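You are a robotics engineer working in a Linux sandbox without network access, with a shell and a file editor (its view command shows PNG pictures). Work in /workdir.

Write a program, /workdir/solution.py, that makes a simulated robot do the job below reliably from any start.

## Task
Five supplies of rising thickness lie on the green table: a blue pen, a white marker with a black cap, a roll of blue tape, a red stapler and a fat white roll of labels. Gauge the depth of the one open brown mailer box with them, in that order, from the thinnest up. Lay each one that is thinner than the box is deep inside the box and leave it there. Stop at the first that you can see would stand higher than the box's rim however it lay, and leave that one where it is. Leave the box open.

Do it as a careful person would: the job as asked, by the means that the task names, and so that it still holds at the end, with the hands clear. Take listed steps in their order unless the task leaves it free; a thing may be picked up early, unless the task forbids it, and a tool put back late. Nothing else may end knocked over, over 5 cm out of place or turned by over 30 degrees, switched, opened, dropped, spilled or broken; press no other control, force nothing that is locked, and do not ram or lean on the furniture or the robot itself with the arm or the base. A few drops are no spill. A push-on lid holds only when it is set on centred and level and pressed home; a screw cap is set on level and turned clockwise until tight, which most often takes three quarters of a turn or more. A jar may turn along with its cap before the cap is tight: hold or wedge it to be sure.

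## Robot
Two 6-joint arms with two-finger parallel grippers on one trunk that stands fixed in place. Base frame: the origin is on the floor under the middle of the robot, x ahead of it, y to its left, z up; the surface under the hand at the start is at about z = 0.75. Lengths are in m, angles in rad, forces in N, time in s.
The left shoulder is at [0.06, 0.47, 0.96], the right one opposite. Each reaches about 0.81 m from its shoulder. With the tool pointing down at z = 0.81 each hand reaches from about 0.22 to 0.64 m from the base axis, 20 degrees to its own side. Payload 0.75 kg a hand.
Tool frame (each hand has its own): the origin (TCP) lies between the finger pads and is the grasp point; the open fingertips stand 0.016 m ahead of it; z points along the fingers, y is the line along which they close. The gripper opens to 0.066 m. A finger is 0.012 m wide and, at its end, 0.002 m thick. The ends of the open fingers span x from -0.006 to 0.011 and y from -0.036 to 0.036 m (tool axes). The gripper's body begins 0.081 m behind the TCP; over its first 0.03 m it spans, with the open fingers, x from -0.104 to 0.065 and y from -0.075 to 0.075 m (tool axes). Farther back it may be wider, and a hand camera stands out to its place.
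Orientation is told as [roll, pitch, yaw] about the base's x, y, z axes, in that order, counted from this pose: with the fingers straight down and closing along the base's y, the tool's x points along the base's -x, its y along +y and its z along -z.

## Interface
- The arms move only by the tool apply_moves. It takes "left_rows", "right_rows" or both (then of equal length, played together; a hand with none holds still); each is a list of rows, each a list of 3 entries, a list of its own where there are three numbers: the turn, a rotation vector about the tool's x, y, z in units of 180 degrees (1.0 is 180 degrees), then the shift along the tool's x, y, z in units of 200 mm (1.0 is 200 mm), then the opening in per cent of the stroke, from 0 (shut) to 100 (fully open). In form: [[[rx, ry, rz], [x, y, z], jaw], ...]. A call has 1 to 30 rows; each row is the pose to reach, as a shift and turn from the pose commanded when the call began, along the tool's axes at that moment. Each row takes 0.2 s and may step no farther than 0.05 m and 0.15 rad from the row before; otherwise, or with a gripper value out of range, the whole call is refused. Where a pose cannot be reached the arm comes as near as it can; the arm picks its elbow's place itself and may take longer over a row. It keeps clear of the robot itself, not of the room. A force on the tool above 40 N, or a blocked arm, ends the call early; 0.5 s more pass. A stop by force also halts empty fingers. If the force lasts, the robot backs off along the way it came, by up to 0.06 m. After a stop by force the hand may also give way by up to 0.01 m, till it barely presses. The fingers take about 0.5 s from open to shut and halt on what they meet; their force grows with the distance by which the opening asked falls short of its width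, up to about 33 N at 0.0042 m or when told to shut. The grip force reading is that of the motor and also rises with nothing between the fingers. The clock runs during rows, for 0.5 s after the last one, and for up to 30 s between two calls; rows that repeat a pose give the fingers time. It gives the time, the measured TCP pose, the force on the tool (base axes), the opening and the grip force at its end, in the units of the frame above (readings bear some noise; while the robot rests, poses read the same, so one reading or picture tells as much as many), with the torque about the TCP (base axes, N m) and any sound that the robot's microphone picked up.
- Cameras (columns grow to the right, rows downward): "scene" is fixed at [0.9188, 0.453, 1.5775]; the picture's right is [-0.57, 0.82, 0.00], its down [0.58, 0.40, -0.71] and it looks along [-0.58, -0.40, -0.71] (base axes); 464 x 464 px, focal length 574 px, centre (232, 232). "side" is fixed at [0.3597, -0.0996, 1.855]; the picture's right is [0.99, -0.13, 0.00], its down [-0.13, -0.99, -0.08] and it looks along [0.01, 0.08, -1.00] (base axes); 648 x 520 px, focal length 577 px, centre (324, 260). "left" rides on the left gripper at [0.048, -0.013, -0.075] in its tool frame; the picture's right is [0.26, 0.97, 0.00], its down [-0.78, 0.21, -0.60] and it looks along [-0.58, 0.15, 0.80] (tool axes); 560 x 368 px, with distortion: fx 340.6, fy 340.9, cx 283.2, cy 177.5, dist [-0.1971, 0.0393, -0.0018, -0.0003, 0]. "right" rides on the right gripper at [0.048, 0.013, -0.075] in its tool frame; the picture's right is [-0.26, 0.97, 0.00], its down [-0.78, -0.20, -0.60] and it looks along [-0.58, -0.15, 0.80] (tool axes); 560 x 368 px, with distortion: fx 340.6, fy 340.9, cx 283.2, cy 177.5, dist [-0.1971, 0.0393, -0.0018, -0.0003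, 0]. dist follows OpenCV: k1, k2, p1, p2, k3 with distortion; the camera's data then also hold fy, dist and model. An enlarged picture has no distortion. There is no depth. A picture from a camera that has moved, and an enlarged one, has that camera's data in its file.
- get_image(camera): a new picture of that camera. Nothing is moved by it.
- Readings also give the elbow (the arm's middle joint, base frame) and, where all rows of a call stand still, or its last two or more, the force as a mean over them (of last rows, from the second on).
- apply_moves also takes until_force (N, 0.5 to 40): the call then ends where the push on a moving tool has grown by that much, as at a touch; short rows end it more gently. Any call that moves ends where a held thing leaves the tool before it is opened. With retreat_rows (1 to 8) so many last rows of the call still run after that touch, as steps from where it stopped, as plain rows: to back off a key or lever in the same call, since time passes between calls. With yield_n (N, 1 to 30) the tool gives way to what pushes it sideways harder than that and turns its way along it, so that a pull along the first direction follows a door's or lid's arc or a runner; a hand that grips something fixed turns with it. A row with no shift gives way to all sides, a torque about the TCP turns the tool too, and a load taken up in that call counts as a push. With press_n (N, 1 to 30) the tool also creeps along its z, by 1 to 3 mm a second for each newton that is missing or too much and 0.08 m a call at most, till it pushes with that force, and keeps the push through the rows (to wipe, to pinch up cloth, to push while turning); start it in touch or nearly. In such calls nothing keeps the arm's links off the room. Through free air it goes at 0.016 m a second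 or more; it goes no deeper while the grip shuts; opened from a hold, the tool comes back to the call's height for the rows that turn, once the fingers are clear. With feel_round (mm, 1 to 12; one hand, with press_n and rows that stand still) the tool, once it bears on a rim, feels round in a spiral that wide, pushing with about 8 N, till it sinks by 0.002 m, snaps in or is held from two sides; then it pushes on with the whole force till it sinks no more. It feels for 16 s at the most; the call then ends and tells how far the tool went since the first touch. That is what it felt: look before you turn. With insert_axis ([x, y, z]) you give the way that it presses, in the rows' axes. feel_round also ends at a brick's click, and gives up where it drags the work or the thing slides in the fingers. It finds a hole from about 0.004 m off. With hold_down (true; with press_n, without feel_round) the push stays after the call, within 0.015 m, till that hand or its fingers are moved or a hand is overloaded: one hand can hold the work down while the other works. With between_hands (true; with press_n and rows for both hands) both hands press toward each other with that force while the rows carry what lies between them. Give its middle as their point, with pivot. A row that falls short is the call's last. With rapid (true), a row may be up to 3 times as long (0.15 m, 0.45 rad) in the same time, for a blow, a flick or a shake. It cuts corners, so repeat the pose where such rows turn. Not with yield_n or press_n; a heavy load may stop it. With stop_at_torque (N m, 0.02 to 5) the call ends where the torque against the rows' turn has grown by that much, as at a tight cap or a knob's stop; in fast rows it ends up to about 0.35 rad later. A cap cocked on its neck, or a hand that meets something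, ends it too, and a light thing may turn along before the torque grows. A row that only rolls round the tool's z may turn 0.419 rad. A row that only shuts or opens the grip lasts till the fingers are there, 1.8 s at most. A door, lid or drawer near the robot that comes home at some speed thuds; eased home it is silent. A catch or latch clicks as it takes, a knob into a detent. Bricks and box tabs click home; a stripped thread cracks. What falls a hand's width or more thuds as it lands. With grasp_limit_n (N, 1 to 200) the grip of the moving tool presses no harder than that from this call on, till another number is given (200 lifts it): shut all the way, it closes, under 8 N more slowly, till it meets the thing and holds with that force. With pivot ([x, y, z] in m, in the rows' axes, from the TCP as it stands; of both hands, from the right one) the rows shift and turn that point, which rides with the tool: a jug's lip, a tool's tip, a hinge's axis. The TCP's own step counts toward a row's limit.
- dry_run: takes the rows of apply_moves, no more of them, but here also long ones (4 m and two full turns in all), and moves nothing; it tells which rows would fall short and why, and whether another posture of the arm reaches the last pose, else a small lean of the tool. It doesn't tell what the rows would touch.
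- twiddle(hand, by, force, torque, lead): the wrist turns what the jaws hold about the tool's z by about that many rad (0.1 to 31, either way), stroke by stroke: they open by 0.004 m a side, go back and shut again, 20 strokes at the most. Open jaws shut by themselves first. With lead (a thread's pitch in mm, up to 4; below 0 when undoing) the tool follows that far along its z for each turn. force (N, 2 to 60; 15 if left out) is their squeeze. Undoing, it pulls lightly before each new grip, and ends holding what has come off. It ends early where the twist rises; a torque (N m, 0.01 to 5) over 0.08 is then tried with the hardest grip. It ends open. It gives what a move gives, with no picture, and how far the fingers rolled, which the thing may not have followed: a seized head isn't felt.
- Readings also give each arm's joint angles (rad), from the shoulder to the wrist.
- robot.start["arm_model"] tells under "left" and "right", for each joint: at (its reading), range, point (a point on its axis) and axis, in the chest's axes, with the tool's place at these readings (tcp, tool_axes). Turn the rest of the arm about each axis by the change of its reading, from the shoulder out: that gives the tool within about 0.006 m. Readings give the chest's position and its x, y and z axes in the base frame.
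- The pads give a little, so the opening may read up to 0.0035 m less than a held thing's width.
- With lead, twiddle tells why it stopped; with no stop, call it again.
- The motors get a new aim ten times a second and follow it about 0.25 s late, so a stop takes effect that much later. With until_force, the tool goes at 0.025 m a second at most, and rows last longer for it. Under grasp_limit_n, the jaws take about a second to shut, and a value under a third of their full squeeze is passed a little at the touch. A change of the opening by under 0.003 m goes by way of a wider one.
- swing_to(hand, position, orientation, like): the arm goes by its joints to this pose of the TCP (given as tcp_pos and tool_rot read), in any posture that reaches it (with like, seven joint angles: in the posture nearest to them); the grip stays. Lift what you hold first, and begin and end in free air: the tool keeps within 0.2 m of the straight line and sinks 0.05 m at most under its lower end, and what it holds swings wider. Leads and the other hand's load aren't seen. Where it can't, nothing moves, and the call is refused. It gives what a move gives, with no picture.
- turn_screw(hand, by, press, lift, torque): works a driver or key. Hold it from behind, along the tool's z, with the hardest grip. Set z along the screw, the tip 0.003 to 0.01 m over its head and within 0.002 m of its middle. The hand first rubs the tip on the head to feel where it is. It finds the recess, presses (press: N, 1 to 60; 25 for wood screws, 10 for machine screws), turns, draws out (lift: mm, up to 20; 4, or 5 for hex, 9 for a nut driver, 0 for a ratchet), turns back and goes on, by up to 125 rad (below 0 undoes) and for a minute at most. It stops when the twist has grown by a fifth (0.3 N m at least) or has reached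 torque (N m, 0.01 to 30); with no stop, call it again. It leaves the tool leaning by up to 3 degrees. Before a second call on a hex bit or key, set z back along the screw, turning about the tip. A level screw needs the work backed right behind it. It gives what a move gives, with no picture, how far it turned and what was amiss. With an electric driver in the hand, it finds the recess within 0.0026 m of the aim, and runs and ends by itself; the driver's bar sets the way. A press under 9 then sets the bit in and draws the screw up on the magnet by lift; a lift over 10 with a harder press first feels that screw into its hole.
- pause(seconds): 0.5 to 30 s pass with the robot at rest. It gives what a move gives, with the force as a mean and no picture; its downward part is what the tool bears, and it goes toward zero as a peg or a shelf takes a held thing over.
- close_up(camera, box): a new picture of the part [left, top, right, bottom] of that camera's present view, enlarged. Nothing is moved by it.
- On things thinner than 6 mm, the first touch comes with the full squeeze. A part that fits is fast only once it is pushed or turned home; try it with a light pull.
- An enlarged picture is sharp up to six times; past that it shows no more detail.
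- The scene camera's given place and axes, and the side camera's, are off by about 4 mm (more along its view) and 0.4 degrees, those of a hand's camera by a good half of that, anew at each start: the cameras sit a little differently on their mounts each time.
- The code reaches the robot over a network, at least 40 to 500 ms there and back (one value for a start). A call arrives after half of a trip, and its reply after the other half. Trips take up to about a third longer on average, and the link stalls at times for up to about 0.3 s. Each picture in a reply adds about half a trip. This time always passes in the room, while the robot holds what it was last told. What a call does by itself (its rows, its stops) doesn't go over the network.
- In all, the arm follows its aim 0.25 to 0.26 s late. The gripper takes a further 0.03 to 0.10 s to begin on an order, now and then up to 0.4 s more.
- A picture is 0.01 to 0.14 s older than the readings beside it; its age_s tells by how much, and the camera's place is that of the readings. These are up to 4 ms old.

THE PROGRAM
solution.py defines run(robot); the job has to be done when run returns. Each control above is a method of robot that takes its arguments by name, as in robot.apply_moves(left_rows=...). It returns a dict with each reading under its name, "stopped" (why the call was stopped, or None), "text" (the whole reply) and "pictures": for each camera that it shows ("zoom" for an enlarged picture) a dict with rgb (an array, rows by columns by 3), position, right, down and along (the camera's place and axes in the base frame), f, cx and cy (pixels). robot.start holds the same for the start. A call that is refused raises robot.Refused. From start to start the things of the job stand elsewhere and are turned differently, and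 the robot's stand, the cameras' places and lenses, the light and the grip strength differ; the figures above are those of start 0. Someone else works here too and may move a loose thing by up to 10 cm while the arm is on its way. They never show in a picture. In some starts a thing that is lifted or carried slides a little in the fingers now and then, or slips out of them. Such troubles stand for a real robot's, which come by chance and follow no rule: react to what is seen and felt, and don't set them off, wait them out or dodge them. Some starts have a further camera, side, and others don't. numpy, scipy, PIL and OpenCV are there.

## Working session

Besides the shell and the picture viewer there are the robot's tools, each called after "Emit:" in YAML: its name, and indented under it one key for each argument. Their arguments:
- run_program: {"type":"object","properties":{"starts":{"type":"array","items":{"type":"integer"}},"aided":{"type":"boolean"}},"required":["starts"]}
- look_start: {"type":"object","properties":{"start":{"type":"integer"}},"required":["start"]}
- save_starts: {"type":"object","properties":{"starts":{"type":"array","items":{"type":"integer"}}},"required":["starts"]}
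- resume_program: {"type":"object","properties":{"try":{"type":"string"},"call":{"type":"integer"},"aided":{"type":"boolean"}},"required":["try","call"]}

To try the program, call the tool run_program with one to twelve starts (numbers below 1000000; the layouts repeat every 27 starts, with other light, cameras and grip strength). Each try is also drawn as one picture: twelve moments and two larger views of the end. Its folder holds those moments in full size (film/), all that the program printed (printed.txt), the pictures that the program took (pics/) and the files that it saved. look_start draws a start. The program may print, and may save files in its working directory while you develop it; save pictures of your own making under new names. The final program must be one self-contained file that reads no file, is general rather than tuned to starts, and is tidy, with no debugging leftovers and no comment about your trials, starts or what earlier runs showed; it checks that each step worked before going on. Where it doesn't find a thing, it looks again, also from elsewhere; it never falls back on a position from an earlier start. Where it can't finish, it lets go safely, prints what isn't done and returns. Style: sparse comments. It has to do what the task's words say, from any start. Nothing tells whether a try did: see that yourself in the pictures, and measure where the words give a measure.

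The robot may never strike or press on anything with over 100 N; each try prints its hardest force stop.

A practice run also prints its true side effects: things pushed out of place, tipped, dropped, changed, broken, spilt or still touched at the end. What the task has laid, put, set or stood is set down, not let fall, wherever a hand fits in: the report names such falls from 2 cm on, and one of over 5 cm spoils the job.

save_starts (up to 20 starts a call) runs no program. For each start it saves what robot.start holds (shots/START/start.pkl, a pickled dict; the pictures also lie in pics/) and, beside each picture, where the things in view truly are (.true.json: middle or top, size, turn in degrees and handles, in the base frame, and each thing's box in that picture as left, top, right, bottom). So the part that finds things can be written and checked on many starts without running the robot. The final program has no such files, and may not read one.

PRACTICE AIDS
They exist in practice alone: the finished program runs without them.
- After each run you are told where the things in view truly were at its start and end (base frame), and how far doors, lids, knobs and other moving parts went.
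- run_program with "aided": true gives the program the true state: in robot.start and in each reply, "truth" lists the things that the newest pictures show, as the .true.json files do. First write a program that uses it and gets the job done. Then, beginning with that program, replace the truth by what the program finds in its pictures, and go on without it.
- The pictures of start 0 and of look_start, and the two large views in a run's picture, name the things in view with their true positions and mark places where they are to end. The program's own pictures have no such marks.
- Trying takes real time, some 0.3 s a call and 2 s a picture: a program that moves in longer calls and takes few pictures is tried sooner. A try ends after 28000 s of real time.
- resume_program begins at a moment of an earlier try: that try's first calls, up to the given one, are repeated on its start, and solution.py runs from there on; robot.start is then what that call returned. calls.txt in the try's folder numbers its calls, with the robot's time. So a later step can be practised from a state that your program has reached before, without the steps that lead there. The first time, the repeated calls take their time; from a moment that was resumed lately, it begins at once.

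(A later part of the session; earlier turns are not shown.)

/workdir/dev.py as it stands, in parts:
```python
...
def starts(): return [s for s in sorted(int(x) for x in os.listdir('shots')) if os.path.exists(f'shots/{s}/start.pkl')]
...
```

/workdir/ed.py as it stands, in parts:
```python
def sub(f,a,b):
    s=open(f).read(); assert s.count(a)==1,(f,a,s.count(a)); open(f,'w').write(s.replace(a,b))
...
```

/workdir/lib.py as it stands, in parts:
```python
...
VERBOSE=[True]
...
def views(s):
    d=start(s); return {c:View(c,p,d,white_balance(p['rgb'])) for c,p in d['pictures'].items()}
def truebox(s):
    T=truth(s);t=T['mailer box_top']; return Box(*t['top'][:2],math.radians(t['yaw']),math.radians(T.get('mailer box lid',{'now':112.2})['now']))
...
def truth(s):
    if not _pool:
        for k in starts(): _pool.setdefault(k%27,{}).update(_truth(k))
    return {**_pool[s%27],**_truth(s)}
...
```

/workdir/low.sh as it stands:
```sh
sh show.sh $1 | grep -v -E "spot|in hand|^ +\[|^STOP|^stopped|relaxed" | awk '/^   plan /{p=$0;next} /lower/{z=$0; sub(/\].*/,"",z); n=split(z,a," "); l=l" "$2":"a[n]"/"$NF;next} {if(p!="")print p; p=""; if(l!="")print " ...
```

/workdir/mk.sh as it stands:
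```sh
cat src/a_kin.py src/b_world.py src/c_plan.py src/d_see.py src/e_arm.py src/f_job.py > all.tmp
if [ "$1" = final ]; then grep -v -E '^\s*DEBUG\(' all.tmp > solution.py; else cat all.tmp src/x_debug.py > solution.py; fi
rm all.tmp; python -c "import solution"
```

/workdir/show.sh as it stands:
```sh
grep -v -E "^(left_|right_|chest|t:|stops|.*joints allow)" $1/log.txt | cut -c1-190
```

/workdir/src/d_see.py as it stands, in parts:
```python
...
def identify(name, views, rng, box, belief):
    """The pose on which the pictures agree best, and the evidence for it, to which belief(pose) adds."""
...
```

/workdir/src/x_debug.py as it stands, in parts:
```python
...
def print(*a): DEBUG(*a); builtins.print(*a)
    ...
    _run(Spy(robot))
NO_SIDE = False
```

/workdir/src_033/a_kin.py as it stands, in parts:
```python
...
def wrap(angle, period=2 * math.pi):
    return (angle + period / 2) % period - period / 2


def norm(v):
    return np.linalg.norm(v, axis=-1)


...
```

```bash
cd /workdir && cat src/a_kin.py; cat > t_id.py <<'E'
from lib import *
VERBOSE[0]=False
rng=np.random.default_rng(0); E=[]
cams=sys.argv[1].split(',')
for s in starts():
    V=views(s); b=truebox(s); t=truth(s).get('stapler')
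    if not t: continue
    t0=time.time(); x,ev=identify('stapler',[V[c] for c in cams],rng,b,lambda x:0)
    if x is None or ev<.45: print(s,'unseen',round(ev,2)); continue
    e=[*(x[:2]-t['centre'][:2])*1000,math.degrees(wrap(x[2]-math.radians(t['yaw']))),time.time()-t0]; E.append(e)
    if abs(e[2])>10 or norm(np.array(e[:2]))>15: print(s,np.round(e,1),round(ev,2))
E=np.array(E); print(len(E),E.mean(0),E[abs(E[:,2])<90].std(0))
E
timeout 560 python t_id.py side,scene
```

```text
import math
from contextlib import suppress
from itertools import takewhile

import cv2
import numpy as np
from scipy import ndimage
from scipy.spatial.transform import Rotation

TABLE = 0.75
UP = np.array([0.0, 0.0, 1.0])
DOWN = np.diag([-1.0, 1.0, -1.0])


def turn(axis, angle):
    angle = np.asarray(angle, float)
    i, j = (axis + 1) % 3, (axis + 2) % 3
    R = np.zeros(angle.shape + (3, 3))
    R[..., axis, axis] = 1
    R[..., i, i] = R[..., j, j] = np.cos(angle)
    R[..., j, i] = np.sin(angle)
    R[..., i, j] = -R[..., j, i]
    return R


def rotvec(R):
    return Rotation.from_matrix(R).as_rotvec()


def rotmat(v):
    return Rotation.from_rotvec(v).as_matrix()


def wrap(angle, period=2 * math.pi):
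    return (angle + period / 2) % period - period / 2


def norm(v):
    return np.linalg.norm(v, axis=-1)


def apply(R, v):
    return np.einsum("...ij,...j->...i", R, v)


# ---------------------------------------------------------------- arms

SIDE = {"left": 1, "right": -1}
OTHER = {"left": "right", "right": "left"}
UPPER, FORE, HAND, CRANK = 0.3058, 0.3, 0.1998, 0.196
TIP, STROKE, PINCH = 0.016, 0.066, np.array([0.002, 0, 0.008])
FLANGE = np.array([[0.0, 0, 1], [0, 1, 0], [-1, 0, 0]])
Q_LOW = np.array([-2.2, -1.2, 0.38, -2.2, 0.3, -2.9])
Q_HIGH = np.array([2.2, 1.205, 2.75, 2.2, 2.05, 2.9])
STRETCHED = 1.0


def shoulder(hand):
    return np.array([0.06, 0.47 * SIDE[hand], 0.96])


def links(hand, q):
    """Origin and axes of the upper arm, forearm, wrist link and tool at joint angles q."""
    a, s, e, r, w, t = np.moveaxis(np.asarray(q, float), -1, 0)
    heading = turn(2, a)
    upper = heading @ turn(1, s + CRANK - math.pi / 2)
    elbow = shoulder(hand) + UPPER * upper[..., 0]
    fore = heading @ turn(1, s + e - math.pi / 2) @ turn(0, r)
    wrist = elbow + FORE * fore[..., 0]
    link = fore @ turn(1, w)
    return (elbow, upper), (wrist, fore), (wrist, link), (wrist + HAND * link[..., 0], link @ turn(0, t) @ FLANGE)


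def overhang(q):
    """How far out from the shoulder the wrist is, seen from above."""
    return UPPER * np.sin(q[..., 1] + CRANK) + FORE * np.sin(q[..., 1] + q[..., 2])


def forward(hand, q):
    return links(hand, q)[3]


def inverse(hand, p, R):
    """Elbow-up joint angles for a tool pose, and whether they are usable."""
    d = p - HAND * R[..., 2] - shoulder(hand)
    a = np.arctan2(d[..., 1], d[..., 0])
    length = norm(d)
    bend = np.arccos(np.clip((length ** 2 - UPPER ** 2 - FORE ** 2) / (2 * UPPER * FORE), -1, 1))
    s = (np.arctan2(norm(d[..., :2]), d[..., 2]) - CRANK
         - np.arctan2(FORE * np.sin(bend), UPPER + FORE * np.cos(bend)))
    e = bend + CRANK
    M = np.swapaxes(turn(2, a) @ turn(1, s + e - math.pi / 2), -1, -2) @ R @ FLANGE.T
    q = np.stack([a, s, e, np.arctan2(M[..., 1, 0], -M[..., 2, 0]),
                  np.arccos(np.clip(M[..., 0, 0], -1, 1)),
                  np.arctan2(M[..., 0, 1], M[..., 0, 2])], -1)
    return q, np.all((q > Q_LOW) & (q < Q_HIGH), -1)


def tool_spheres(hand, gap):
    """Rows of x, y, z, radius in the tool frame; the fingers come first."""
    balls = []
    for s in (-1, 1):
        for x0, x1, z, r in ((-0.003, 0.008, 0.013, 0.003), (-0.006, 0.01, 0.001, 0.006),
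                             (-0.01, 0.013, -0.015, 0.0095), (-0.014, 0.016, -0.036, 0.015),
                             (-0.006, 0.006, -0.06, 0.016)):
            balls += [(x, s * (gap / 2 + min(r, 0.015)), z, r) for x in (x0, x1)]
    for s in (-1, 1):
        for x, y in ((0.008, 0.064), (0.014, 0.04), (0.019, 0.014)):
            balls += [(k * x, s * y, -0.086, 0.016) for k in (-1, 1)]
        balls += [(-0.106, s * 0.008, -0.116, 0.021), (-0.086, s * 0.008, -0.129, 0.021)]
    balls += [(0.055, -0.015 * SIDE[hand], -0.084, 0.013), (-0.05, 0, -0.128, 0.017), (0, 0, -0.114, 0.031)]
    return np.array(balls)


FINGERS = 20
LINK_SPHERES = (
    np.array([(0, 0, 0, 0.055), (-0.05, 0, 0, 0.05), (-0.11, 0, 0, 0.04), (-0.17, 0, 0, 0.04)]),
    np.array([(0, 0.015, 0, 0.021), (0, -0.015, 0, 0.021), (-0.005, 0, 0, 0.028), (-0.03, 0, 0, 0.028),
              (-0.058, 0, 0, 0.028), (-0.085, 0, 0, 0.028), (-0.064, -0.023, 0, 0.027),
              (-0.085, -0.023, 0, 0.027), (-0.115, 0, 0, 0.026), (-0.14, 0, 0, 0.026), (-0.165, 0, 0, 0.026),
              (-0.19, 0, 0, 0.026), (-0.215, 0, 0, 0.028), (-0.245, 0, 0, 0.04), (-0.27, 0, 0, 0.048)]),
    np.array([(0.025, 0.013, 0, 0.02), (0.025, -0.013, 0, 0.02), (0.052, 0.011, 0.002, 0.023),
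              (0.052, -0.011, 0.002, 0.023), (0.048, 0, 0.02, 0.023)]))


def arm_spheres(hand, q, tool):
    frames = links(hand, q)[::-1]
    parts = (tool,) + LINK_SPHERES[::-1]
    centres = [p[:, None] + balls[:, :3] @ np.swapaxes(R, 1, 2) for (p, R), balls in zip(frames, parts)]
    return np.concatenate(centres, 1), np.concatenate([balls[:, 3] for balls in parts])


def joints_of(reading, hand):
    a, s, _, e, r, w, t = reading[hand + "_joint angles"]
    k = -SIDE[hand]
    return np.array([k * a, s, e, k * r, w, k * t])


def pose_of(reading, hand):
    R = Rotation.from_euler("xyz", reading[hand + "_tool_rot"]).as_matrix() @ DOWN
    return np.array(reading[hand + "_tcp_pos"]), R
15 [ -0.9  -0.5 173.4   0.5] 0.68
24 [ -3.5 -20.8   2.5   0.5] 0.97
39 [-11.  -16.1  -2.3   0.5] 0.93
890124 [  7.6  -5.2 174.1   0.5] 0.68
56 [-2.019 -1.16   6.328  0.464] [4.285 6.286 1.133 0.073]
```

```bash
cd /workdir && python - <<'E'
from ed import *
sub(K,'''def wrap(angle, period=2 * math.pi):
    return (angle + period / 2) % period - period / 2''','''def wrap(angle):
    return (angle + math.pi) % (2 * math.pi) - math.pi''')
E
sed -i 's/^NO_SIDE = False/NO_SIDE = True/' src/x_debug.py && sh mk.sh && tail -1 solution.py && sed -i 's/^NO_SIDE = True/NO_SIDE = False/' src/x_debug.py
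```

```text
NO_SIDE = True
```

Emit:
run_program:
  starts: [89,111,117,125,128,134]
  aided: true

```text
start 89: the program ran to its end; ended at 344 s after 196 calls; force stops 0; side effects: none; picture: runs/035_start89/film.png
truly, at the start (base frame, m): pen middle [0.278, 0.147, 0.755], turned -21.0 degrees; mailer box top [0.599, -0.016, 0.753], turned 0.0 degrees; marker pen middle [0.337, -0.067, 0.759], turned -84.0 degrees; masking tape middle [0.331, 0.318, 0.762], turned 39.0 degrees; stapler middle [0.296, -0.245, 0.766], turned -148.0 degrees; dust flap middle [0.432, 0.159, 0.981], turned to 0.0 degrees (shut 0.0, open 60.0); mailer box lid middle [0.599, 0.191, 0.97], turned to 112.2 degrees (shut 0.0, open 112.0); front flap middle [0.599, 0.259, 1.148], turned to 90.0 degrees (shut 0.0, open 90.0); stapler arm middle [0.295, -0.246, 0.791], turned to -0.0 degrees (shut 0.0, open 9.0); mailer box middle [0.599, -0.015, 0.792], turned 0.0 degrees
truly, at the end (base frame, m): pen middle [0.465, -0.035, 0.758], turned 78.0 degrees; mailer box top [0.597, -0.018, 0.753], turned 0.0 degrees; marker pen middle [0.57, 0.062, 0.761], turned -13.0 degrees; masking tape middle [0.644, -0.058, 0.765], turned -164.0 degrees; stapler middle [0.528, -0.064, 0.769], turned 79.0 degrees; label roll middle [0.269, -0.45, 0.803], turned -90.0 degrees; dust flap middle [0.429, 0.167, 0.979], turned to 0.6 degrees (shut 0.0, open 60.0)
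truly, parts that move: dust flap turns from 0 (shut) to 60 (open) degrees: 0 at the start, 0 to 0.6 on the way, 0.6 at the end; mailer box lid turns from 0 (shut) to 112 (open) degrees: 112.2 at the start, 112.2 to 115.8 on the way, 115.8 at the end; front flap turns from 0 (shut) to 90 (open) degrees: 90 at the start, 0 to 90.1 on the way, 90.1 at the end; stapler arm turns from 0 (shut) to 9 (open) degrees: -0 at the start, -0 to 0.9 on the way, -0 at the end; dust flap turns from 0 (shut) to 60 (open) degrees: 0 at the start, 0 to 0 on the way, 0 at the end; dust flap turns from 0 (shut) to 60 (open) degrees: 0 at the start, 0 to 0.1 on the way, 0.1 at the end; front flap turns from 0 (shut) to 90 (open) degrees: 0 at the start, 0 to 0 on the way, 0 at the end; front flap turns from 0 (shut) to 90 (open) degrees: 90 at the start, 90 to 90 on the way, 90 at the end
The box is 80 mm deep: it takes the pen, marker, tape, stapler.
Done.

start 111: the program ran to its end; ended at 617 s after 235 calls; force stops 4, the hardest at 40 N; side effects: none; picture: runs/035_start111/film.png
truly, at the start (base frame, m): pen middle [0.329, 0.115, 0.755], turned -45.0 degrees; mailer box top [0.67, -0.006, 0.753], turned 89.0 degrees; marker pen middle [0.408, -0.096, 0.759], turned 179.0 degrees; masking tape middle [0.37, 0.3, 0.762], turned 113.0 degrees; stapler middle [0.304, -0.224, 0.766], turned -15.0 degrees; front flap middle [0.395, 0.0, 1.148], turned to 90.0 degrees (shut 0.0, open 90.0); mailer box lid middle [0.463, -0.001, 0.97], turned to 112.2 degrees (shut 0.0, open 112.0); dust flap middle [0.498, 0.165, 0.981], turned to 0.0 degrees (shut 0.0, open 60.0); dust flap middle [0.491, -0.169, 0.981], turned to 0.0 degrees (shut 0.0, open 60.0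); stapler arm middle [0.305, -0.224, 0.791], turned to -0.0 degrees (shut 0.0, open 9.0); label roll middle [0.37, -0.369, 0.803], turned -90.0 degrees
truly, at the end (base frame, m): pen middle [0.622, -0.078, 0.758], turned -127.0 degrees; mailer box top [0.67, -0.003, 0.753], turned 89.0 degrees; marker pen middle [0.591, -0.068, 0.762], turned -126.0 degrees; masking tape middle [0.667, 0.077, 0.765], turned -62.0 degrees; stapler middle [0.692, -0.066, 0.769], turned -116.0 degrees; label roll middle [0.37, -0.369, 0.803], turned -90.0 degrees; front flap middle [0.394, 0.003, 1.148], turned to 90.4 degrees (shut 0.0, open 90.0); dust flap middle [0.491, -0.165, 0.981], turned to -2.5 degrees (shut 0.0, open 60.0); dust flap middle [0.499, 0.169, 0.981], turned to 2.5 degrees (shut 0.0, open 60.0); mailer box lid middle [0.463, 0.001, 0.97], turned to 112.3 degrees (shut 0.0, open 112.0)
truly, parts that move: front flap turns from 0 (shut) to 90 (open) degrees: 90 at the start, 90 to 90.4 on the way, 90.4 at the end; mailer box lid turns from 0 (shut) to 112 (open) degrees: 112.2 at the start, 112.2 to 112.7 on the way, 112.3 at the end; dust flap turns from 0 (shut) to 60 (open) degrees: 0 at the start, 0 to 1 on the way, 1 at the end; dust flap turns from 0 (shut) to 60 (open) degrees: 0 at the start, 0 to 0.1 on the way, 0.1 at the end; stapler arm turns from 0 (shut) to 9 (open) degrees: -0 at the start, -0 to 1 on the way, -0 at the end; front flap turns from 0 (shut) to 90 (open) degrees: 90 at the start, 90 to 90 on the way, 90 at the end; front flap turns from 0 (shut) to 90 (open) degrees: 0 at the start, 0 to 0 on the way, 0 at the end; front flap turns from 0 (shut) to 90 (open) degrees: 90 at the start, 90 to 90.2 on the way, 90.2 at the end
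The box is 80 mm deep: it takes the pen, marker, tape, stapler.
Done.

start 117: the program ran to its end; ended at 746 s after 295 calls; force stops 2, the hardest at 54 N; side effects: none; picture: runs/035_start117/film.png
truly, at the start (base frame, m): pen middle [0.313, 0.076, 0.755], turned 15.0 degrees; mailer box top [0.684, -0.005, 0.753], turned 96.0 degrees; marker pen middle [0.406, -0.085, 0.759], turned 168.0 degrees; masking tape middle [0.297, 0.353, 0.762], turned -91.0 degrees; stapler middle [0.247, -0.288, 0.766], turned -47.0 degrees; dust flap middle [0.493, 0.144, 0.981], turned to 0.0 degrees (shut 0.0, open 60.0); front flap middle [0.41, -0.032, 1.148], turned to 90.0 degrees (shut 0.0, open 90.0); mailer box lid middle [0.478, -0.025, 0.97], turned to 112.2 degrees (shut 0.0, open 112.0); stapler arm middle [0.248, -0.289, 0.791], turned to -0.0 degrees (shut 0.0, open 9.0); dust flap middle [0.526, -0.189, 0.981], turned to 0.0 degrees (shut 0.0, open 60.0); label roll middle [0.353, -0.45, 0.803], turned -90.0 degrees
truly, at the end (base frame, m): pen middle [0.651, 0.077, 0.758], turned -60.0 degrees; mailer box top [0.684, -0.005, 0.753], turned 96.0 degrees; marker pen middle [0.615, 0.076, 0.762], turned 127.0 degrees; masking tape middle [0.608, 0.043, 0.778], turned 41.0 degrees; stapler middle [0.693, 0.08, 0.769], turned -61.0 degrees; dust flap middle [0.492, 0.145, 0.981], turned to 1.5 degrees (shut 0.0, open 60.0); label roll middle [0.361, -0.452, 0.803], turned -98.0 degrees; front flap middle [0.409, -0.032, 1.148], turned to 90.3 degrees (shut 0.0, open 90.0)
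truly, parts that move: dust flap turns from 0 (shut) to 60 (open) degrees: 0 at the start, 0 to 1.5 on the way, 1.5 at the end; front flap turns from 0 (shut) to 90 (open) degrees: 90 at the start, 90 to 90.3 on the way, 90.3 at the end; mailer box lid turns from 0 (shut) to 112 (open) degrees: 112.2 at the start, 112 to 112.3 on the way, 112.3 at the end; stapler arm turns from 0 (shut) to 9 (open) degrees: -0 at the start, -0 to 0.8 on the way, -0 at the end; dust flap turns from 0 (shut) to 60 (open) degrees: 0 at the start, 0 to 1.5 on the way, 1.5 at the end; dust flap turns from 0 (shut) to 60 (open) degrees: 0 at the start, 0 to 1.5 on the way, 1.5 at the end; front flap turns from 0 (shut) to 90 (open) degrees: 0 at the start, 0 to 0 on the way, 0 at the end; front flap turns from 0 (shut) to 90 (open) degrees: 0 at the start, 0 to 0 on the way, 0 at the end
The box is 80 mm deep: it takes the pen, marker, tape, stapler.
Trying again: the tape slipped out of the fingers.
Trying again: the right arm halted (stopped in row 6 (right hand): the force on the tool passed its limit at 54 N (the readings are from after the stop); the commanded pose is now the measured one).
Trying again: the right arm halted (stopped in row 6 (right hand): the force on the tool passed its limit at 48 N (the readings are from after the stop); the commanded pose is now the measured one).
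Done.

start 125: the program ran to its end; ended at 763 s after 317 calls; force stops 0; side effects: none; picture: runs/035_start125/film.png
truly, at the start (base frame, m): pen middle [0.383, 0.106, 0.755], turned -101.0 degrees; mailer box top [0.648, 0.047, 0.753], turned 89.0 degrees; marker pen middle [0.225, -0.128, 0.759], turned -115.0 degrees; masking tape middle [0.341, 0.32, 0.762], turned -142.0 degrees; stapler middle [0.341, -0.263, 0.766], turned 124.0 degrees; front flap middle [0.373, 0.05, 1.148], turned to 90.0 degrees (shut 0.0, open 90.0); mailer box lid middle [0.441, 0.05, 0.97], turned to 112.2 degrees (shut 0.0, open 112.0); dust flap middle [0.471, -0.118, 0.981], turned to 0.0 degrees (shut 0.0, open 60.0); dust flap middle [0.475, 0.216, 0.981], turned to 0.0 degrees (shut 0.0, open 60.0); stapler arm middle [0.34, -0.262, 0.791], turned to -0.0 degrees (shut 0.0, open 9.0)
truly, at the end (base frame, m): pen middle [0.596, 0.129, 0.759], turned 103.0 degrees; mailer box top [0.649, 0.051, 0.753], turned 90.0 degrees; marker pen middle [0.675, 0.138, 0.762], turned 117.0 degrees; masking tape middle [0.718, 0.155, 0.775], turned -46.0 degrees; stapler middle [0.638, 0.072, 0.769], turned 99.0 degrees; front flap middle [0.372, 0.05, 1.148], turned to 91.0 degrees (shut 0.0, open 90.0); label roll middle [0.315, -0.45, 0.803], turned -90.0 degrees; mailer box lid middle [0.441, 0.051, 0.97], turned to 112.2 degrees (shut 0.0, open 112.0); dust flap middle [0.472, 0.221, 0.981], turned to 5.3 degrees (shut 0.0, open 60.0); dust flap middle [0.474, -0.12, 0.981], turned to 5.3 degrees (shut 0.0, open 60.0)
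truly, parts that move: front flap turns from 0 (shut) to 90 (open) degrees: 90 at the start, 90 to 91 on the way, 91 at the end; mailer box lid turns from 0 (shut) to 112 (open) degrees: 112.2 at the start, 111.7 to 112.4 on the way, 112.2 at the end; dust flap turns from 0 (shut) to 60 (open) degrees: 0 at the start, 0 to 0 on the way, 0 at the end; dust flap turns from 0 (shut) to 60 (open) degrees: 0 at the start, 0 to 1.9 on the way, 1.9 at the end; stapler arm turns from 0 (shut) to 9 (open) degrees: -0 at the start, -0 to -0 on the way, -0 at the end; front flap turns from 0 (shut) to 90 (open) degrees: 90 at the start, 90 to 90.5 on the way, 90.5 at the end; front flap turns from 0 (shut) to 90 (open) degrees: 0 at the start, 0 to 0 on the way, 0 at the end; mailer box lid turns from 0 (shut) to 112 (open) degrees: 112.2 at the start, 111.7 to 112.2 on the way, 111.9 at the end
The box is 80 mm deep: it takes the pen, marker, tape, stapler.
Done.

start 128: the program ran to its end; ended at 569 s after 248 calls; force stops 0; side effects: none; picture: runs/035_start128/film.png
truly, at the start (base frame, m): pen middle [0.307, 0.162, 0.755], turned -68.0 degrees; mailer box top [0.65, 0.023, 0.753], turned 100.0 degrees; marker pen middle [0.243, -0.106, 0.759], turned -71.0 degrees; masking tape middle [0.368, 0.458, 0.762], turned -24.0 degrees; stapler middle [0.368, -0.229, 0.766], turned 137.0 degrees; front flap middle [0.379, -0.027, 1.148], turned to 90.0 degrees (shut 0.0, open 90.0); mailer box lid middle [0.446, -0.015, 0.97], turned to 112.2 degrees (shut 0.0, open 112.0); dust flap middle [0.447, 0.156, 0.981], turned to 0.0 degrees (shut 0.0, open 60.0); dust flap middle [0.508, -0.173, 0.981], turned to 0.0 degrees (shut 0.0, open 60.0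); stapler arm middle [0.367, -0.228, 0.791], turned to -0.0 degrees (shut 0.0, open 9.0); label roll middle [0.32, -0.358, 0.803], turned -90.0 degrees
truly, at the end (base frame, m): pen middle [0.681, 0.101, 0.757], turned -62.0 degrees; mailer box top [0.65, 0.023, 0.753], turned 100.0 degrees; marker pen middle [0.607, 0.045, 0.761], turned 120.0 degrees; masking tape middle [0.582, 0.019, 0.776], turned 20.0 degrees; stapler middle [0.657, 0.074, 0.769], turned 122.0 degrees; label roll middle [0.32, -0.358, 0.803], turned -90.0 degrees; dust flap middle [0.446, 0.156, 0.981], turned to 1.3 degrees (shut 0.0, open 60.0); front flap middle [0.377, -0.028, 1.148], turned to 90.2 degrees (shut 0.0, open 90.0); mailer box lid middle [0.445, -0.015, 0.97], turned to 112.6 degrees (shut 0.0, open 112.0)
truly, parts that move: front flap turns from 0 (shut) to 90 (open) degrees: 90 at the start, 90 to 90.2 on the way, 90.2 at the end; mailer box lid turns from 0 (shut) to 112 (open) degrees: 112.2 at the start, 112.2 to 112.6 on the way, 112.6 at the end; dust flap turns from 0 (shut) to 60 (open) degrees: 0 at the start, 0 to 0.4 on the way, 0.4 at the end; dust flap turns from 0 (shut) to 60 (open) degrees: 0 at the start, 0 to 1.2 on the way, 1.2 at the end; stapler arm turns from 0 (shut) to 9 (open) degrees: -0 at the start, -0 to -0 on the way, -0 at the end; dust flap turns from 0 (shut) to 60 (open) degrees: 0 at the start, 0 to 1.3 on the way, 1.3 at the end; front flap turns from 0 (shut) to 90 (open) degrees: 0 at the start, 0 to 0 on the way, 0 at the end; front flap turns from 0 (shut) to 90 (open) degrees: 0 at the start, 0 to 0 on the way, 0 at the end
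The box is 79 mm deep: it takes the pen, marker, tape, stapler.
Done.

start 134: the program ran to its end; ended at 550 s after 222 calls; force stops 0; side effects: none; picture: runs/035_start134/film.png
truly, at the start (base frame, m): pen middle [0.258, 0.266, 0.755], turned 157.0 degrees; mailer box top [0.55, 0.107, 0.753], turned 87.0 degrees; marker pen middle [0.302, 0.056, 0.759], turned -18.0 degrees; masking tape middle [0.276, 0.488, 0.762], turned 116.0 degrees; stapler middle [0.297, -0.16, 0.766], turned -15.0 degrees; dust flap middle [0.384, 0.283, 0.981], turned to 0.0 degrees (shut 0.0, open 60.0); mailer box lid middle [0.343, 0.118, 0.97], turned to 112.2 degrees (shut 0.0, open 112.0); label roll middle [0.253, -0.35, 0.803], turned -90.0 degrees; bagged light blue top middle [0.579, -0.372, 0.798], turned -88.0 degrees; bagged navy top middle [0.617, 0.527, 0.782], turned -88.0 degrees; bagged rainbow top middle [0.635, -0.412, 0.815], turned -93.0 degrees; front flap middle [0.275, 0.121, 1.148], turned to 90.0 degrees (shut 0.0, open 90.0); bagged grey top middle [0.579, -0.341, 0.783], turned -91.0 degrees; mailer box middle [0.549, 0.107, 0.792], turned 87.0 degrees; bagged black top middle [0.607, -0.334, 0.764], turned -92.0 degrees; bagged checked shirt middle [0.672, 0.541, 0.763], turned -89.0 degrees
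truly, at the end (base frame, m): pen middle [0.553, 0.135, 0.757], turned 72.0 degrees; mailer box top [0.55, 0.107, 0.753], turned 87.0 degrees; marker pen middle [0.641, 0.168, 0.761], turned -88.0 degrees; masking tape middle [0.498, 0.139, 0.771], turned 107.0 degrees; stapler middle [0.573, 0.04, 0.769], turned -140.0 degrees; front flap middle [0.269, 0.122, 1.146], turned to 90.0 degrees (shut 0.0, open 90.0); label roll middle [0.253, -0.35, 0.803], turned -90.0 degrees; mailer box lid middle [0.34, 0.118, 0.969], turned to 113.3 degrees (shut 0.0, open 112.0); dust flap middle [0.363, -0.051, 0.98], turned to 0.1 degrees (shut 0.0, open 60.0); dust flap middle [0.381, 0.284, 0.98], turned to 0.1 degrees (shut 0.0, open 60.0)
truly, parts that move: dust flap turns from 0 (shut) to 60 (open) degrees: 0 at the start, 0 to 0 on the way, 0 at the end; mailer box lid turns from 0 (shut) to 112 (open) degrees: 112.2 at the start, 112.2 to 113.3 on the way, 113.3 at the end; front flap turns from 0 (shut) to 90 (open) degrees: 90 at the start, 90 to 90 on the way, 90 at the end; dust flap turns from 0 (shut) to 60 (open) degrees: 0 at the start, 0 to 0 on the way, 0 at the end; dust flap turns from 0 (shut) to 60 (open) degrees: 0 at the start, 0 to 0 on the way, 0 at the end; stapler arm turns from 0 (shut) to 9 (open) degrees: -0 at the start, -0 to 0.4 on the way, -0 at the end; front flap turns from 0 (shut) to 90 (open) degrees: 0 at the start, 0 to 0 on the way, 0 at the end; front flap turns from 0 (shut) to 90 (open) degrees: 90 at the start, 90 to 90 on the way, 90 at the end
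The box is 80 mm deep: it takes the pen, marker, tape, stapler.
Done.
```

```bash
cd /workdir && sh low.sh runs/035_start117 | sed -n '/===== tape/,$p' | cut -c1-150; grep -n -E "search|spot labels" runs/035_start117/log.txt | cut -c1-140 | head -30
```

```text
===== tape
go left room [  38.  100.   69. 1012. ends [ 38. 118. len 996 s e [-0.24  2.14
box [0.686 0.009 [ 95.7 111.8 0.0807 0.68 False | err [ 2. 14. -0.3 lid 112.0
   plan tape [ 0.254 -0.855  0.1    0.285  0.    -0.345 -3.281 -0.109  0.092  0.042 -3.143 -0.441  0.409 14.11
go left room [  47.   44.  108. 1012. ends [118.  93. len 600 s e [0.31 2.09
  follow tape [ -4.  -19.6   0.    2.3 0.76 0.77 | err [ -3. -12. 0 tilt 0 z [0.75, 0.775
   lower 14:14.3/4.0 11:11.6/6.7 8:7.9/5.9 5:5.4/5.5 2:2.6/4.9 -1:0.1/6.4 -4:-3.4/5.3
  width 0.0178 short -3.4
Trying again: the tape slipped out of the fingers.
go left room [  46.   63.  105. 1012. ends [ 62. 118. len 576 s e [-0.24  2.14
box [0.686 0.008 [ 95.7 111.8 0.0806 0.68 False | err [ 2. 13. -0.3 lid 112.0
   plan tape [ 0.931 -0.339  0.21   0.966  0.    -0.46  -3.949 -0.002  0.089  0.047 -3.289 -0.284  0.501 13.87
go left room [  46.   41.  111. 1012. ends [118.  47. len 546 s e [0.32 2.13
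  follow tape [ -8.4 -19.9   0.    3.4 0.83 0.83 | err [ -7. -12. 0 tilt 0 z [0.75, 0.775
   lower 14:15.4/5.5 11:11.6/5.0 8:8.4/6.6 5:5.5/6.1 2:2.9/5.5 -1:-0.8/5.2
  width 0.0157 short -0.8
  lay at [ 0.62   0.047 -1.757  0.753 sink 0.028
go left room [40. 37. 45. 52. ends [61. 40. len 834 s e [1.04 0.55
   backstop 852 [-0.03  0.27  0.98 [ 1.22  0.58  1.55 -1.94  1.49 -0.02 [ 48. 177. 103.  -7. 177. 105.
go right room [  48.  144.  103. 1012. ends [97. 48. len 630 s e [0.57 1.66
go left room [ 8. 91. 38. 67. ends [39.  9. len 213 s e [1.04 0.55
box [0.686 0.008 [ 95.9 111.8 0.0799 0.51 False | err [ 2. 13. -0.1 lid 112.0
  swing -0.0 0 planned slope -0.28 | err [15. -6. 0 tilt 30 z [0.825, 0.92
go left room [ 5. 29. 36. 56. ends [9. 5. len 297 s e [1.1  0.66
   lower 14:14.9/9.1 11:14./8.8 8:13.1/9.3 5:13.1/8.3
  before release 0.0155 | err [14.  0. 0 tilt 29 z [0.755, 0.848
  follow tape [ -5.1 -12.2   0.   10.  0.41 0.61 | err [ 7. -8. 0 tilt 13 z [0.753, 0.803
===== stapler
go left room [   5.   81.   43. 1012. ends [  5. 118. len 1200 s e [-0.24  2.14
go right room [  48.  144.  103. 1012. ends [48. 97. len 630 s e [-0.24  2.14
box [0.685 0.009 [ 95.3 111.8 0.0805 0.67 False | err [ 1. 14. -0.7 lid 112.2
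   plan stapler [ 0.28   1.    -0.561  0.311 -0.006  0.363  0.    -0.13   0.116  0.008  0.507  0.594 -0.1   9.17
   relay stapler [-0.485  0.    -0.885 -0.343  0.003  0.467  0.     0.    -0.066  0.068 -1.187  0.     0.    0.12
go right room [  45.   39.   94. 1012. ends [97. 45. len 639 s e [0.1  2.31
  follow stapler [ -6.  -16.6   3.2   2.9 0.64 0.73 | err [-2. -7. 6 tilt 0 z [0.75, 0.782
   TEXT 213 stopped in row 6 (right hand): the force on the tool passed its limit at 54 N (the readings are from after the stop); the commanded pose i
Trying again: the right arm halted (stopped in row 6 (right hand): the force on the tool passed its limit at 54 N (the readings are from after the sto
go right room [  50.   31.   99. 1012. ends [64. 97. len 678 s e [-0.24  2.14
box [0.685 0.009 [ 95.3 111.8 0.0803 0.67 False | err [ 1. 14. -0.7 lid 112.2
   plan stapler [ 0.28   1.    -0.561  0.311 -0.006  0.363  0.    -0.13   0.116  0.008  0.507  0.594 -0.1   9.18
   relay stapler [-0.014  0.    -0.32  -0.043  0.003  0.467  0.     0.    -0.041  0.072 -1.271  0.     0.    0.12
go right room [  45.   39.   94. 1012. ends [97. 45. len 639 s e [0.1  2.31
  follow stapler [ -6.2 -16.7   3.5   2.2 0.62 0.73 | err [-2. -7. 6 tilt 0 z [0.75, 0.782
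   TEXT 221 stopped in row 6 (right hand): the force on the tool passed its limit at 48 N (the readings are from after the stop); the commanded pose i
Trying again: the right arm halted (stopped in row 6 (right hand): the force on the tool passed its limit at 48 N (the readings are from after the sto
go right room [  49.   32.   98. 1012. ends [57. 97. len 672 s e [-0.24  2.14
box [0.685 0.009 [ 95.2 111.8 0.0802 0.67 False | err [ 1. 14. -0.8 lid 112.2
   plan stapler [ 0.28   1.    -0.561  0.311 -0.006  0.363  0.    -0.13   0.116  0.008  0.507  0.594 -0.1   9.21
   relay stapler [-0.572  0.     0.033 -0.961  0.003  0.47   0.    -0.    -0.051  0.09  -1.444  0.     0.    0.15
go right room [  52.   37.   85. 1012. ends [97. 75. len 750 s e [0.15 2.25
  follow stapler [  5.6 -30.4   3.9   1.7 0.43 0.52 | err [  7. -19. 7 tilt 0 z [0.75, 0.782
go right room [  75.   32.   84. 1012. ends [75. 76. len 72 s e [0.14 2.25
  follow stapler [ 4.  -7.8 -0.6  5.8 0.56 0.6 | err [ 12. -27. 6 tilt 0 z [0.75, 0.782
   lower 14:15.7/6.8 11:11.9/5.5 8:9.2/7.3 5:5.9/6.7 2:2.4/6.5 -1:0.1/6.9 -4:-2.4/12.8
  width 0.0374 short -2.4
  lay at [ 0.305  0.123 -1.444  0.75  sink 0.0
go right room [26. 35. 85. 61. ends [26. 65. len 735 s e [0.85 0.96
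box [0.685 0.009 [ 95.3 111.8 0.0803 0.67 False | err [ 1. 14. -0.7 lid 112.2
  swing 0.0 0 planned slope 0.0 | err [ -3. -25. 4 tilt 5 z [0.847, 0.884
go right room [ 65.  35. 104. 131. ends [66. 65. len 66 s e [0.94 1.01
   lower 14:14.2/2.7 11:10.7/3.4 8:6./3.1 5:2.8/3.2 2:-1.3/3.5 -1:-2.4/3.3 -4:-2.9/6.7
  before release 0.0374 | err [ -7. -28. 5 tilt 4 z [0.751, 0.788
  follow stapler [ 0.  12.5  0.3 -4.3 0.65 0.7 | err [ -6. -16. 6 tilt 0 z [0.75, 0.782
go right room [  46.   20.  104. 1012. ends [76. 97. len 693 s e [-0.24  2.14
box [0.685 0.01  [ 95.3 111.8 0.0802 0.67 False | err [ 1. 15. -0.7 lid 112.2
   plan stapler [ 0.998 -0.44   0.348  0.613  0.006 -0.36   0.     0.001  0.117  0.008 -2.628 -0.589  0.1   7.99
go left room [  47.   39.   87. 1012. ends [115.  65. len 567 s e [0.23 2.07
  follow stapler [ 2.4 -6.5  2.9  6.9 0.27 0.63 | err [ 4. -3. 3 tilt 0 z [0.75, 0.782
   lower 14:12.2/6.0 11:8.7/6.3 8:5.5/5.9 5:1.8/5.2 2:-0.6/5.9
  width 0.0316 short -0.6
  lay at [ 0.708  0.069 -1.031  0.753 sink 0.037
go left room [40. 37. 69. 34. ends [72. 40. len 771 s e [1.02 0.63
   backstop 873 [-0.04  0.27  0.95 [ 1.23  0.51  1.57 -1.84  1.44  0.04 [ 48. 167. 104.  -7. 177. 106.
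go right room [  41.  164.  104. 1012. ends [97. 41. len 585 s e [0.49 1.69
go left room [25. 90. 50. 50. ends [39. 25. len 168 s e [1.02 0.63
box [0.686 0.009 [ 95.8 111.9 0.0799 0.5 False | err [ 2. 14. -0.2 lid 112.2
  swing 0.0 0 planned slope -0.59 | err [ 11. -16. 2 tilt 29 z [0.842, 0.945
go left room [13. 45. 41. 43. ends [25. 13. len 174 s e [1.09 0.71
   lower 14:6.4/3.7 11:1.8/3.6 8:-1.3/3.6
  before release 0.0316 | err [ 17. -15. 3 tilt 28 z [0.751, 0.853
  follow stapler [-4.9  1.3 -1.6  0.4 0.26 0.81 | err [ 10. -10. 0 tilt 0 z [0.753, 0.785
go left room [  18.   58.   70. 1012. ends [ 18. 115. len 1218 s e [-0.24  2.14
go right room [  48.  177.  104. 1012. ends [48. 97. len 585 s e [-0.24  2.14
box [0.685 0.009 [ 95.4 111.8 0.0802 0.66 False | err [ 1. 14. -0.6 lid 112.3
Done.
10:  spot labels [ 0.58 -0.49  0.    0.75] 0.13 | err [227. -40.] 0 tilt 0 z [0.75, 0.856]
13:  search {'marker', 'labels'} [ 0.41 -0.09  0.75] right
16:  spot labels None 0 
18:  search {'labels'} [ 0.56 -0.48  0.75] right
21:  spot labels None 0 
22:  search {'labels'} [ 0.38 -0.33  0.75] right
25:  spot labels [ 0.366 -0.481  0.     0.744] 0.37 | err [ 13. -31.] 0 tilt 0 z [0.75, 0.856]
80:  spot labels [ 0.58 -0.49  0.    0.75] 0.13 | err [227. -40.] 0 tilt 0 z [0.75, 0.856]
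83:  search {'pen'} [ 0.41 -0.09  0.75] right
87:  search {'pen'} [ 0.56 -0.48  0.75] right
91:  search {'pen'} [0.65 0.09 0.75] left
102:  spot labels [ 0.58  -0.489  0.     0.75 ] 0.13 | err [227. -39.] 0 tilt 0 z [0.75, 0.856]
105:  search {'marker'} [ 0.41 -0.09  0.75] right
152:  spot labels [ 0.58  -0.489  0.     0.75 ] 0.13 | err [227. -39.] 0 tilt 0 z [0.75, 0.856]
196:  spot labels [ 0.58  -0.489  0.     0.75 ] 0.14 | err [227. -39.] 0 tilt 0 z [0.75, 0.856]
199:  search {'marker'} [0.62 0.06 0.75] left
209:  spot labels [ 0.58  -0.488  0.     0.75 ] 0.14 | err [227. -38.] 0 tilt 0 z [0.75, 0.856]
234:  spot labels [ 0.58  -0.488  0.     0.75 ] 0.14 | err [227. -38.] 0 tilt 0 z [0.75, 0.856]
279:  spot labels [0.392 0.523 0.    0.75 ] 0.14 | err [ 39. 973.] 0 tilt 0 z [0.75, 0.856]
316:  spot labels [0.392 0.523 0.    0.75 ] 0.14 | err [ 36. 973.] 0 tilt 0 z [0.75, 0.856]
353:  spot labels [0.392 0.523 0.    0.75 ] 0.13 | err [ 34. 972.] 0 tilt 0 z [0.75, 0.856]
400:  spot labels [0.392 0.524 0.    0.75 ] 0.14 | err [ 31. 976.] 0 tilt 0 z [0.75, 0.856]
441:  spot labels [0.392 0.523 0.    0.75 ] 0.14 | err [ 31. 975.] 0 tilt 0 z [0.75, 0.856]
```

```bash
cd /workdir && sh low.sh runs/035_start89 | grep -E "=====|^box|^go|lay at|before rel" | cut -c1-120
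```

```text
box [ 0.594 -0.02  [ -0.5 111.8 0.0803 0.44 True | err [-5. -4. -0.5 lid 112.2
===== pen
go left room [  -5.  127.   89. 1012. ends [-5. 83. len 534 s e [-0.24  2.14
go right room [ 108.  127.   74. 1012. ends [194. 124. len 561 s e [-0.24  2.14
box [ 0.594 -0.02  [ -0.6 111.7 0.0802 0.44 False | err [-5. -4. -0.6 lid 112.2
go left room [  45.   40.   71. 1012. ends [83. 56. len 582 s e [0.42 1.91
  lay at [0.302 0.101 0.613 0.75  sink 0.0
go left room [35. 40. 70. 69. ends [35. 52. len 162 s e [0.42 1.65
box [ 0.594 -0.02  [ -0.6 111.7 0.0802 0.44 False | err [-5. -4. -0.6 lid 112.2
go left room [47. 35. 71. 80. ends [52. 47. len 81 s e [0.55 1.7 
  before release 0.0086 | err [-0.  8. 0 tilt 13 z [0.75, 0.763
go left room [  45.   23.   73. 1012. ends [45. 83. len 591 s e [-0.24  2.14
box [ 0.603 -0.021 [  0.9 112.  0.081 0.43 False | err [ 4. -5. 0.9 lid 112.2
go right room [  41.   39.   95. 1012. ends [124.  41. len 744 s e [0.93 1.03
  lay at [ 0.496 -0.045  1.271  0.753 sink 0.008
go right room [33. 38. 89. 40. ends [33. 38. len 612 s e [0.95 0.81
box [ 0.603 -0.021 [  0.9 112.3 0.0815 0.34 False | err [ 4. -5. 0.9 lid 112.2
go right room [27. 41. 88. 59. ends [38. 27. len 102 s e [1.05 0.86
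  before release 0.0087 | err [ 5. -8. -5 tilt 78 z [0.753, 0.771
===== marker
go right room [  25.   42.   86. 1012. ends [ 25. 124. len 1002 s e [-0.24  2.14
box [ 0.594 -0.019 [ -0.6 111.5 0.0799 0.44 False | err [-5. -3. -0.6 lid 112.4
go right room [  47.   43.   68. 1012. ends [124.  47. len 759 s e [0.83 1.14
  lay at [ 0.565  0.048 -0.336  0.753 sink 0.011
go right room [43. 40. 65. 37. ends [60. 57. len 507 s e [0.94 0.87
box [ 0.594 -0.02  [ -0.7 111.8 0.0799 0.36 False | err [-5. -4. -0.7 lid 112.4
go right room [39. 42. 93. 48. ends [57. 39. len 246 s e [1.05 0.89
  before release 0.0155 | err [ -8. -17. -6 tilt 31 z [0.748, 0.782
===== tape
go right room [  27.   43.   97. 1012. ends [ 27. 124. len 876 s e [-0.24  2.14
box [ 0.593 -0.023 [  0.  112.7 0.081 0.42 False | err [-5. -5. 0.0 lid 115.6
go left room [  44.   39.  111. 1012. ends [83. 88. len 693 s e [0.19 2.24
  lay at [ 0.279  0.044 -2.469  0.75  sink 0.0
go left room [40. 41. 70. 88. ends [86. 56. len 702 s e [0.7  1.16
box [ 0.593 -0.024 [ -0. 113. 0.0813 0.42 False | err [-5. -6. -0.0 lid 115.6
go left room [49. 34. 72. 91. ends [56. 49. len 69 s e [0.8  1.23
  before release 0.0153 | err [-1.  7. 0 tilt 0 z [0.75, 0.775
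go left room [  47.   23.   74. 1012. ends [56. 83. len 690 s e [-0.24  2.14
box [ 0.593 -0.023 [  0.  112.6 0.0811 0.42 False | err [-5. -5. 0.0 lid 115.6
go right room [  45.   39.   84. 1012. ends [124.  65. len 747 s e [0.81 1.21
  lay at [ 0.65  -0.069  1.067  0.753 sink 0.014
go right room [41. 47. 83. 47. ends [51. 64. len 441 s e [0.9 0.9
box [ 0.603 -0.023 [  0.8 111.1 0.0826 0.35 False | err [ 5. -5. 0.8 lid 115.6
go right room [ 39.  39. 107.  87. ends [63. 39. len 81 s e [1.02 0.89
  before release 0.0161 | err [  9. -11. 0 tilt 21 z [0.748, 0.82
===== stapler
go right room [  41.   28.  106. 1012. ends [ 41. 124. len 915 s e [-0.24  2.14
box [ 0.592 -0.022 [ -0.3 112.8 0.0813 0.39 False | err [-5. -4. -0.3 lid 115.8
go right room [  49.   38.  111. 1012. ends [124.  81. len 495 s e [0.23 2.03
  lay at [ 0.527 -0.063  1.31   0.753 sink 0.0
go right room [34. 37. 53. 48. ends [42. 34. len 690 s e [0.94 0.62
box [ 0.577 -0.022 [  0.7 111.7 0.0821 0.32 False | err [-20.  -4. 0.7 lid 115.8
go right room [26. 38. 51. 50. ends [33. 26. len 81 s e [1.04 0.67
  before release 0.0315 | err [-1.  0. -4 tilt 3 z [0.759, 0.8
go right room [  45.   27.   56. 1012. ends [ 49. 124. len 993 s e [-0.24  2.14
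box [ 0.591 -0.006 [ -0.5 111.6 0.0804 0.4 False | err [-6. 12. -0.5 lid 115.8
```

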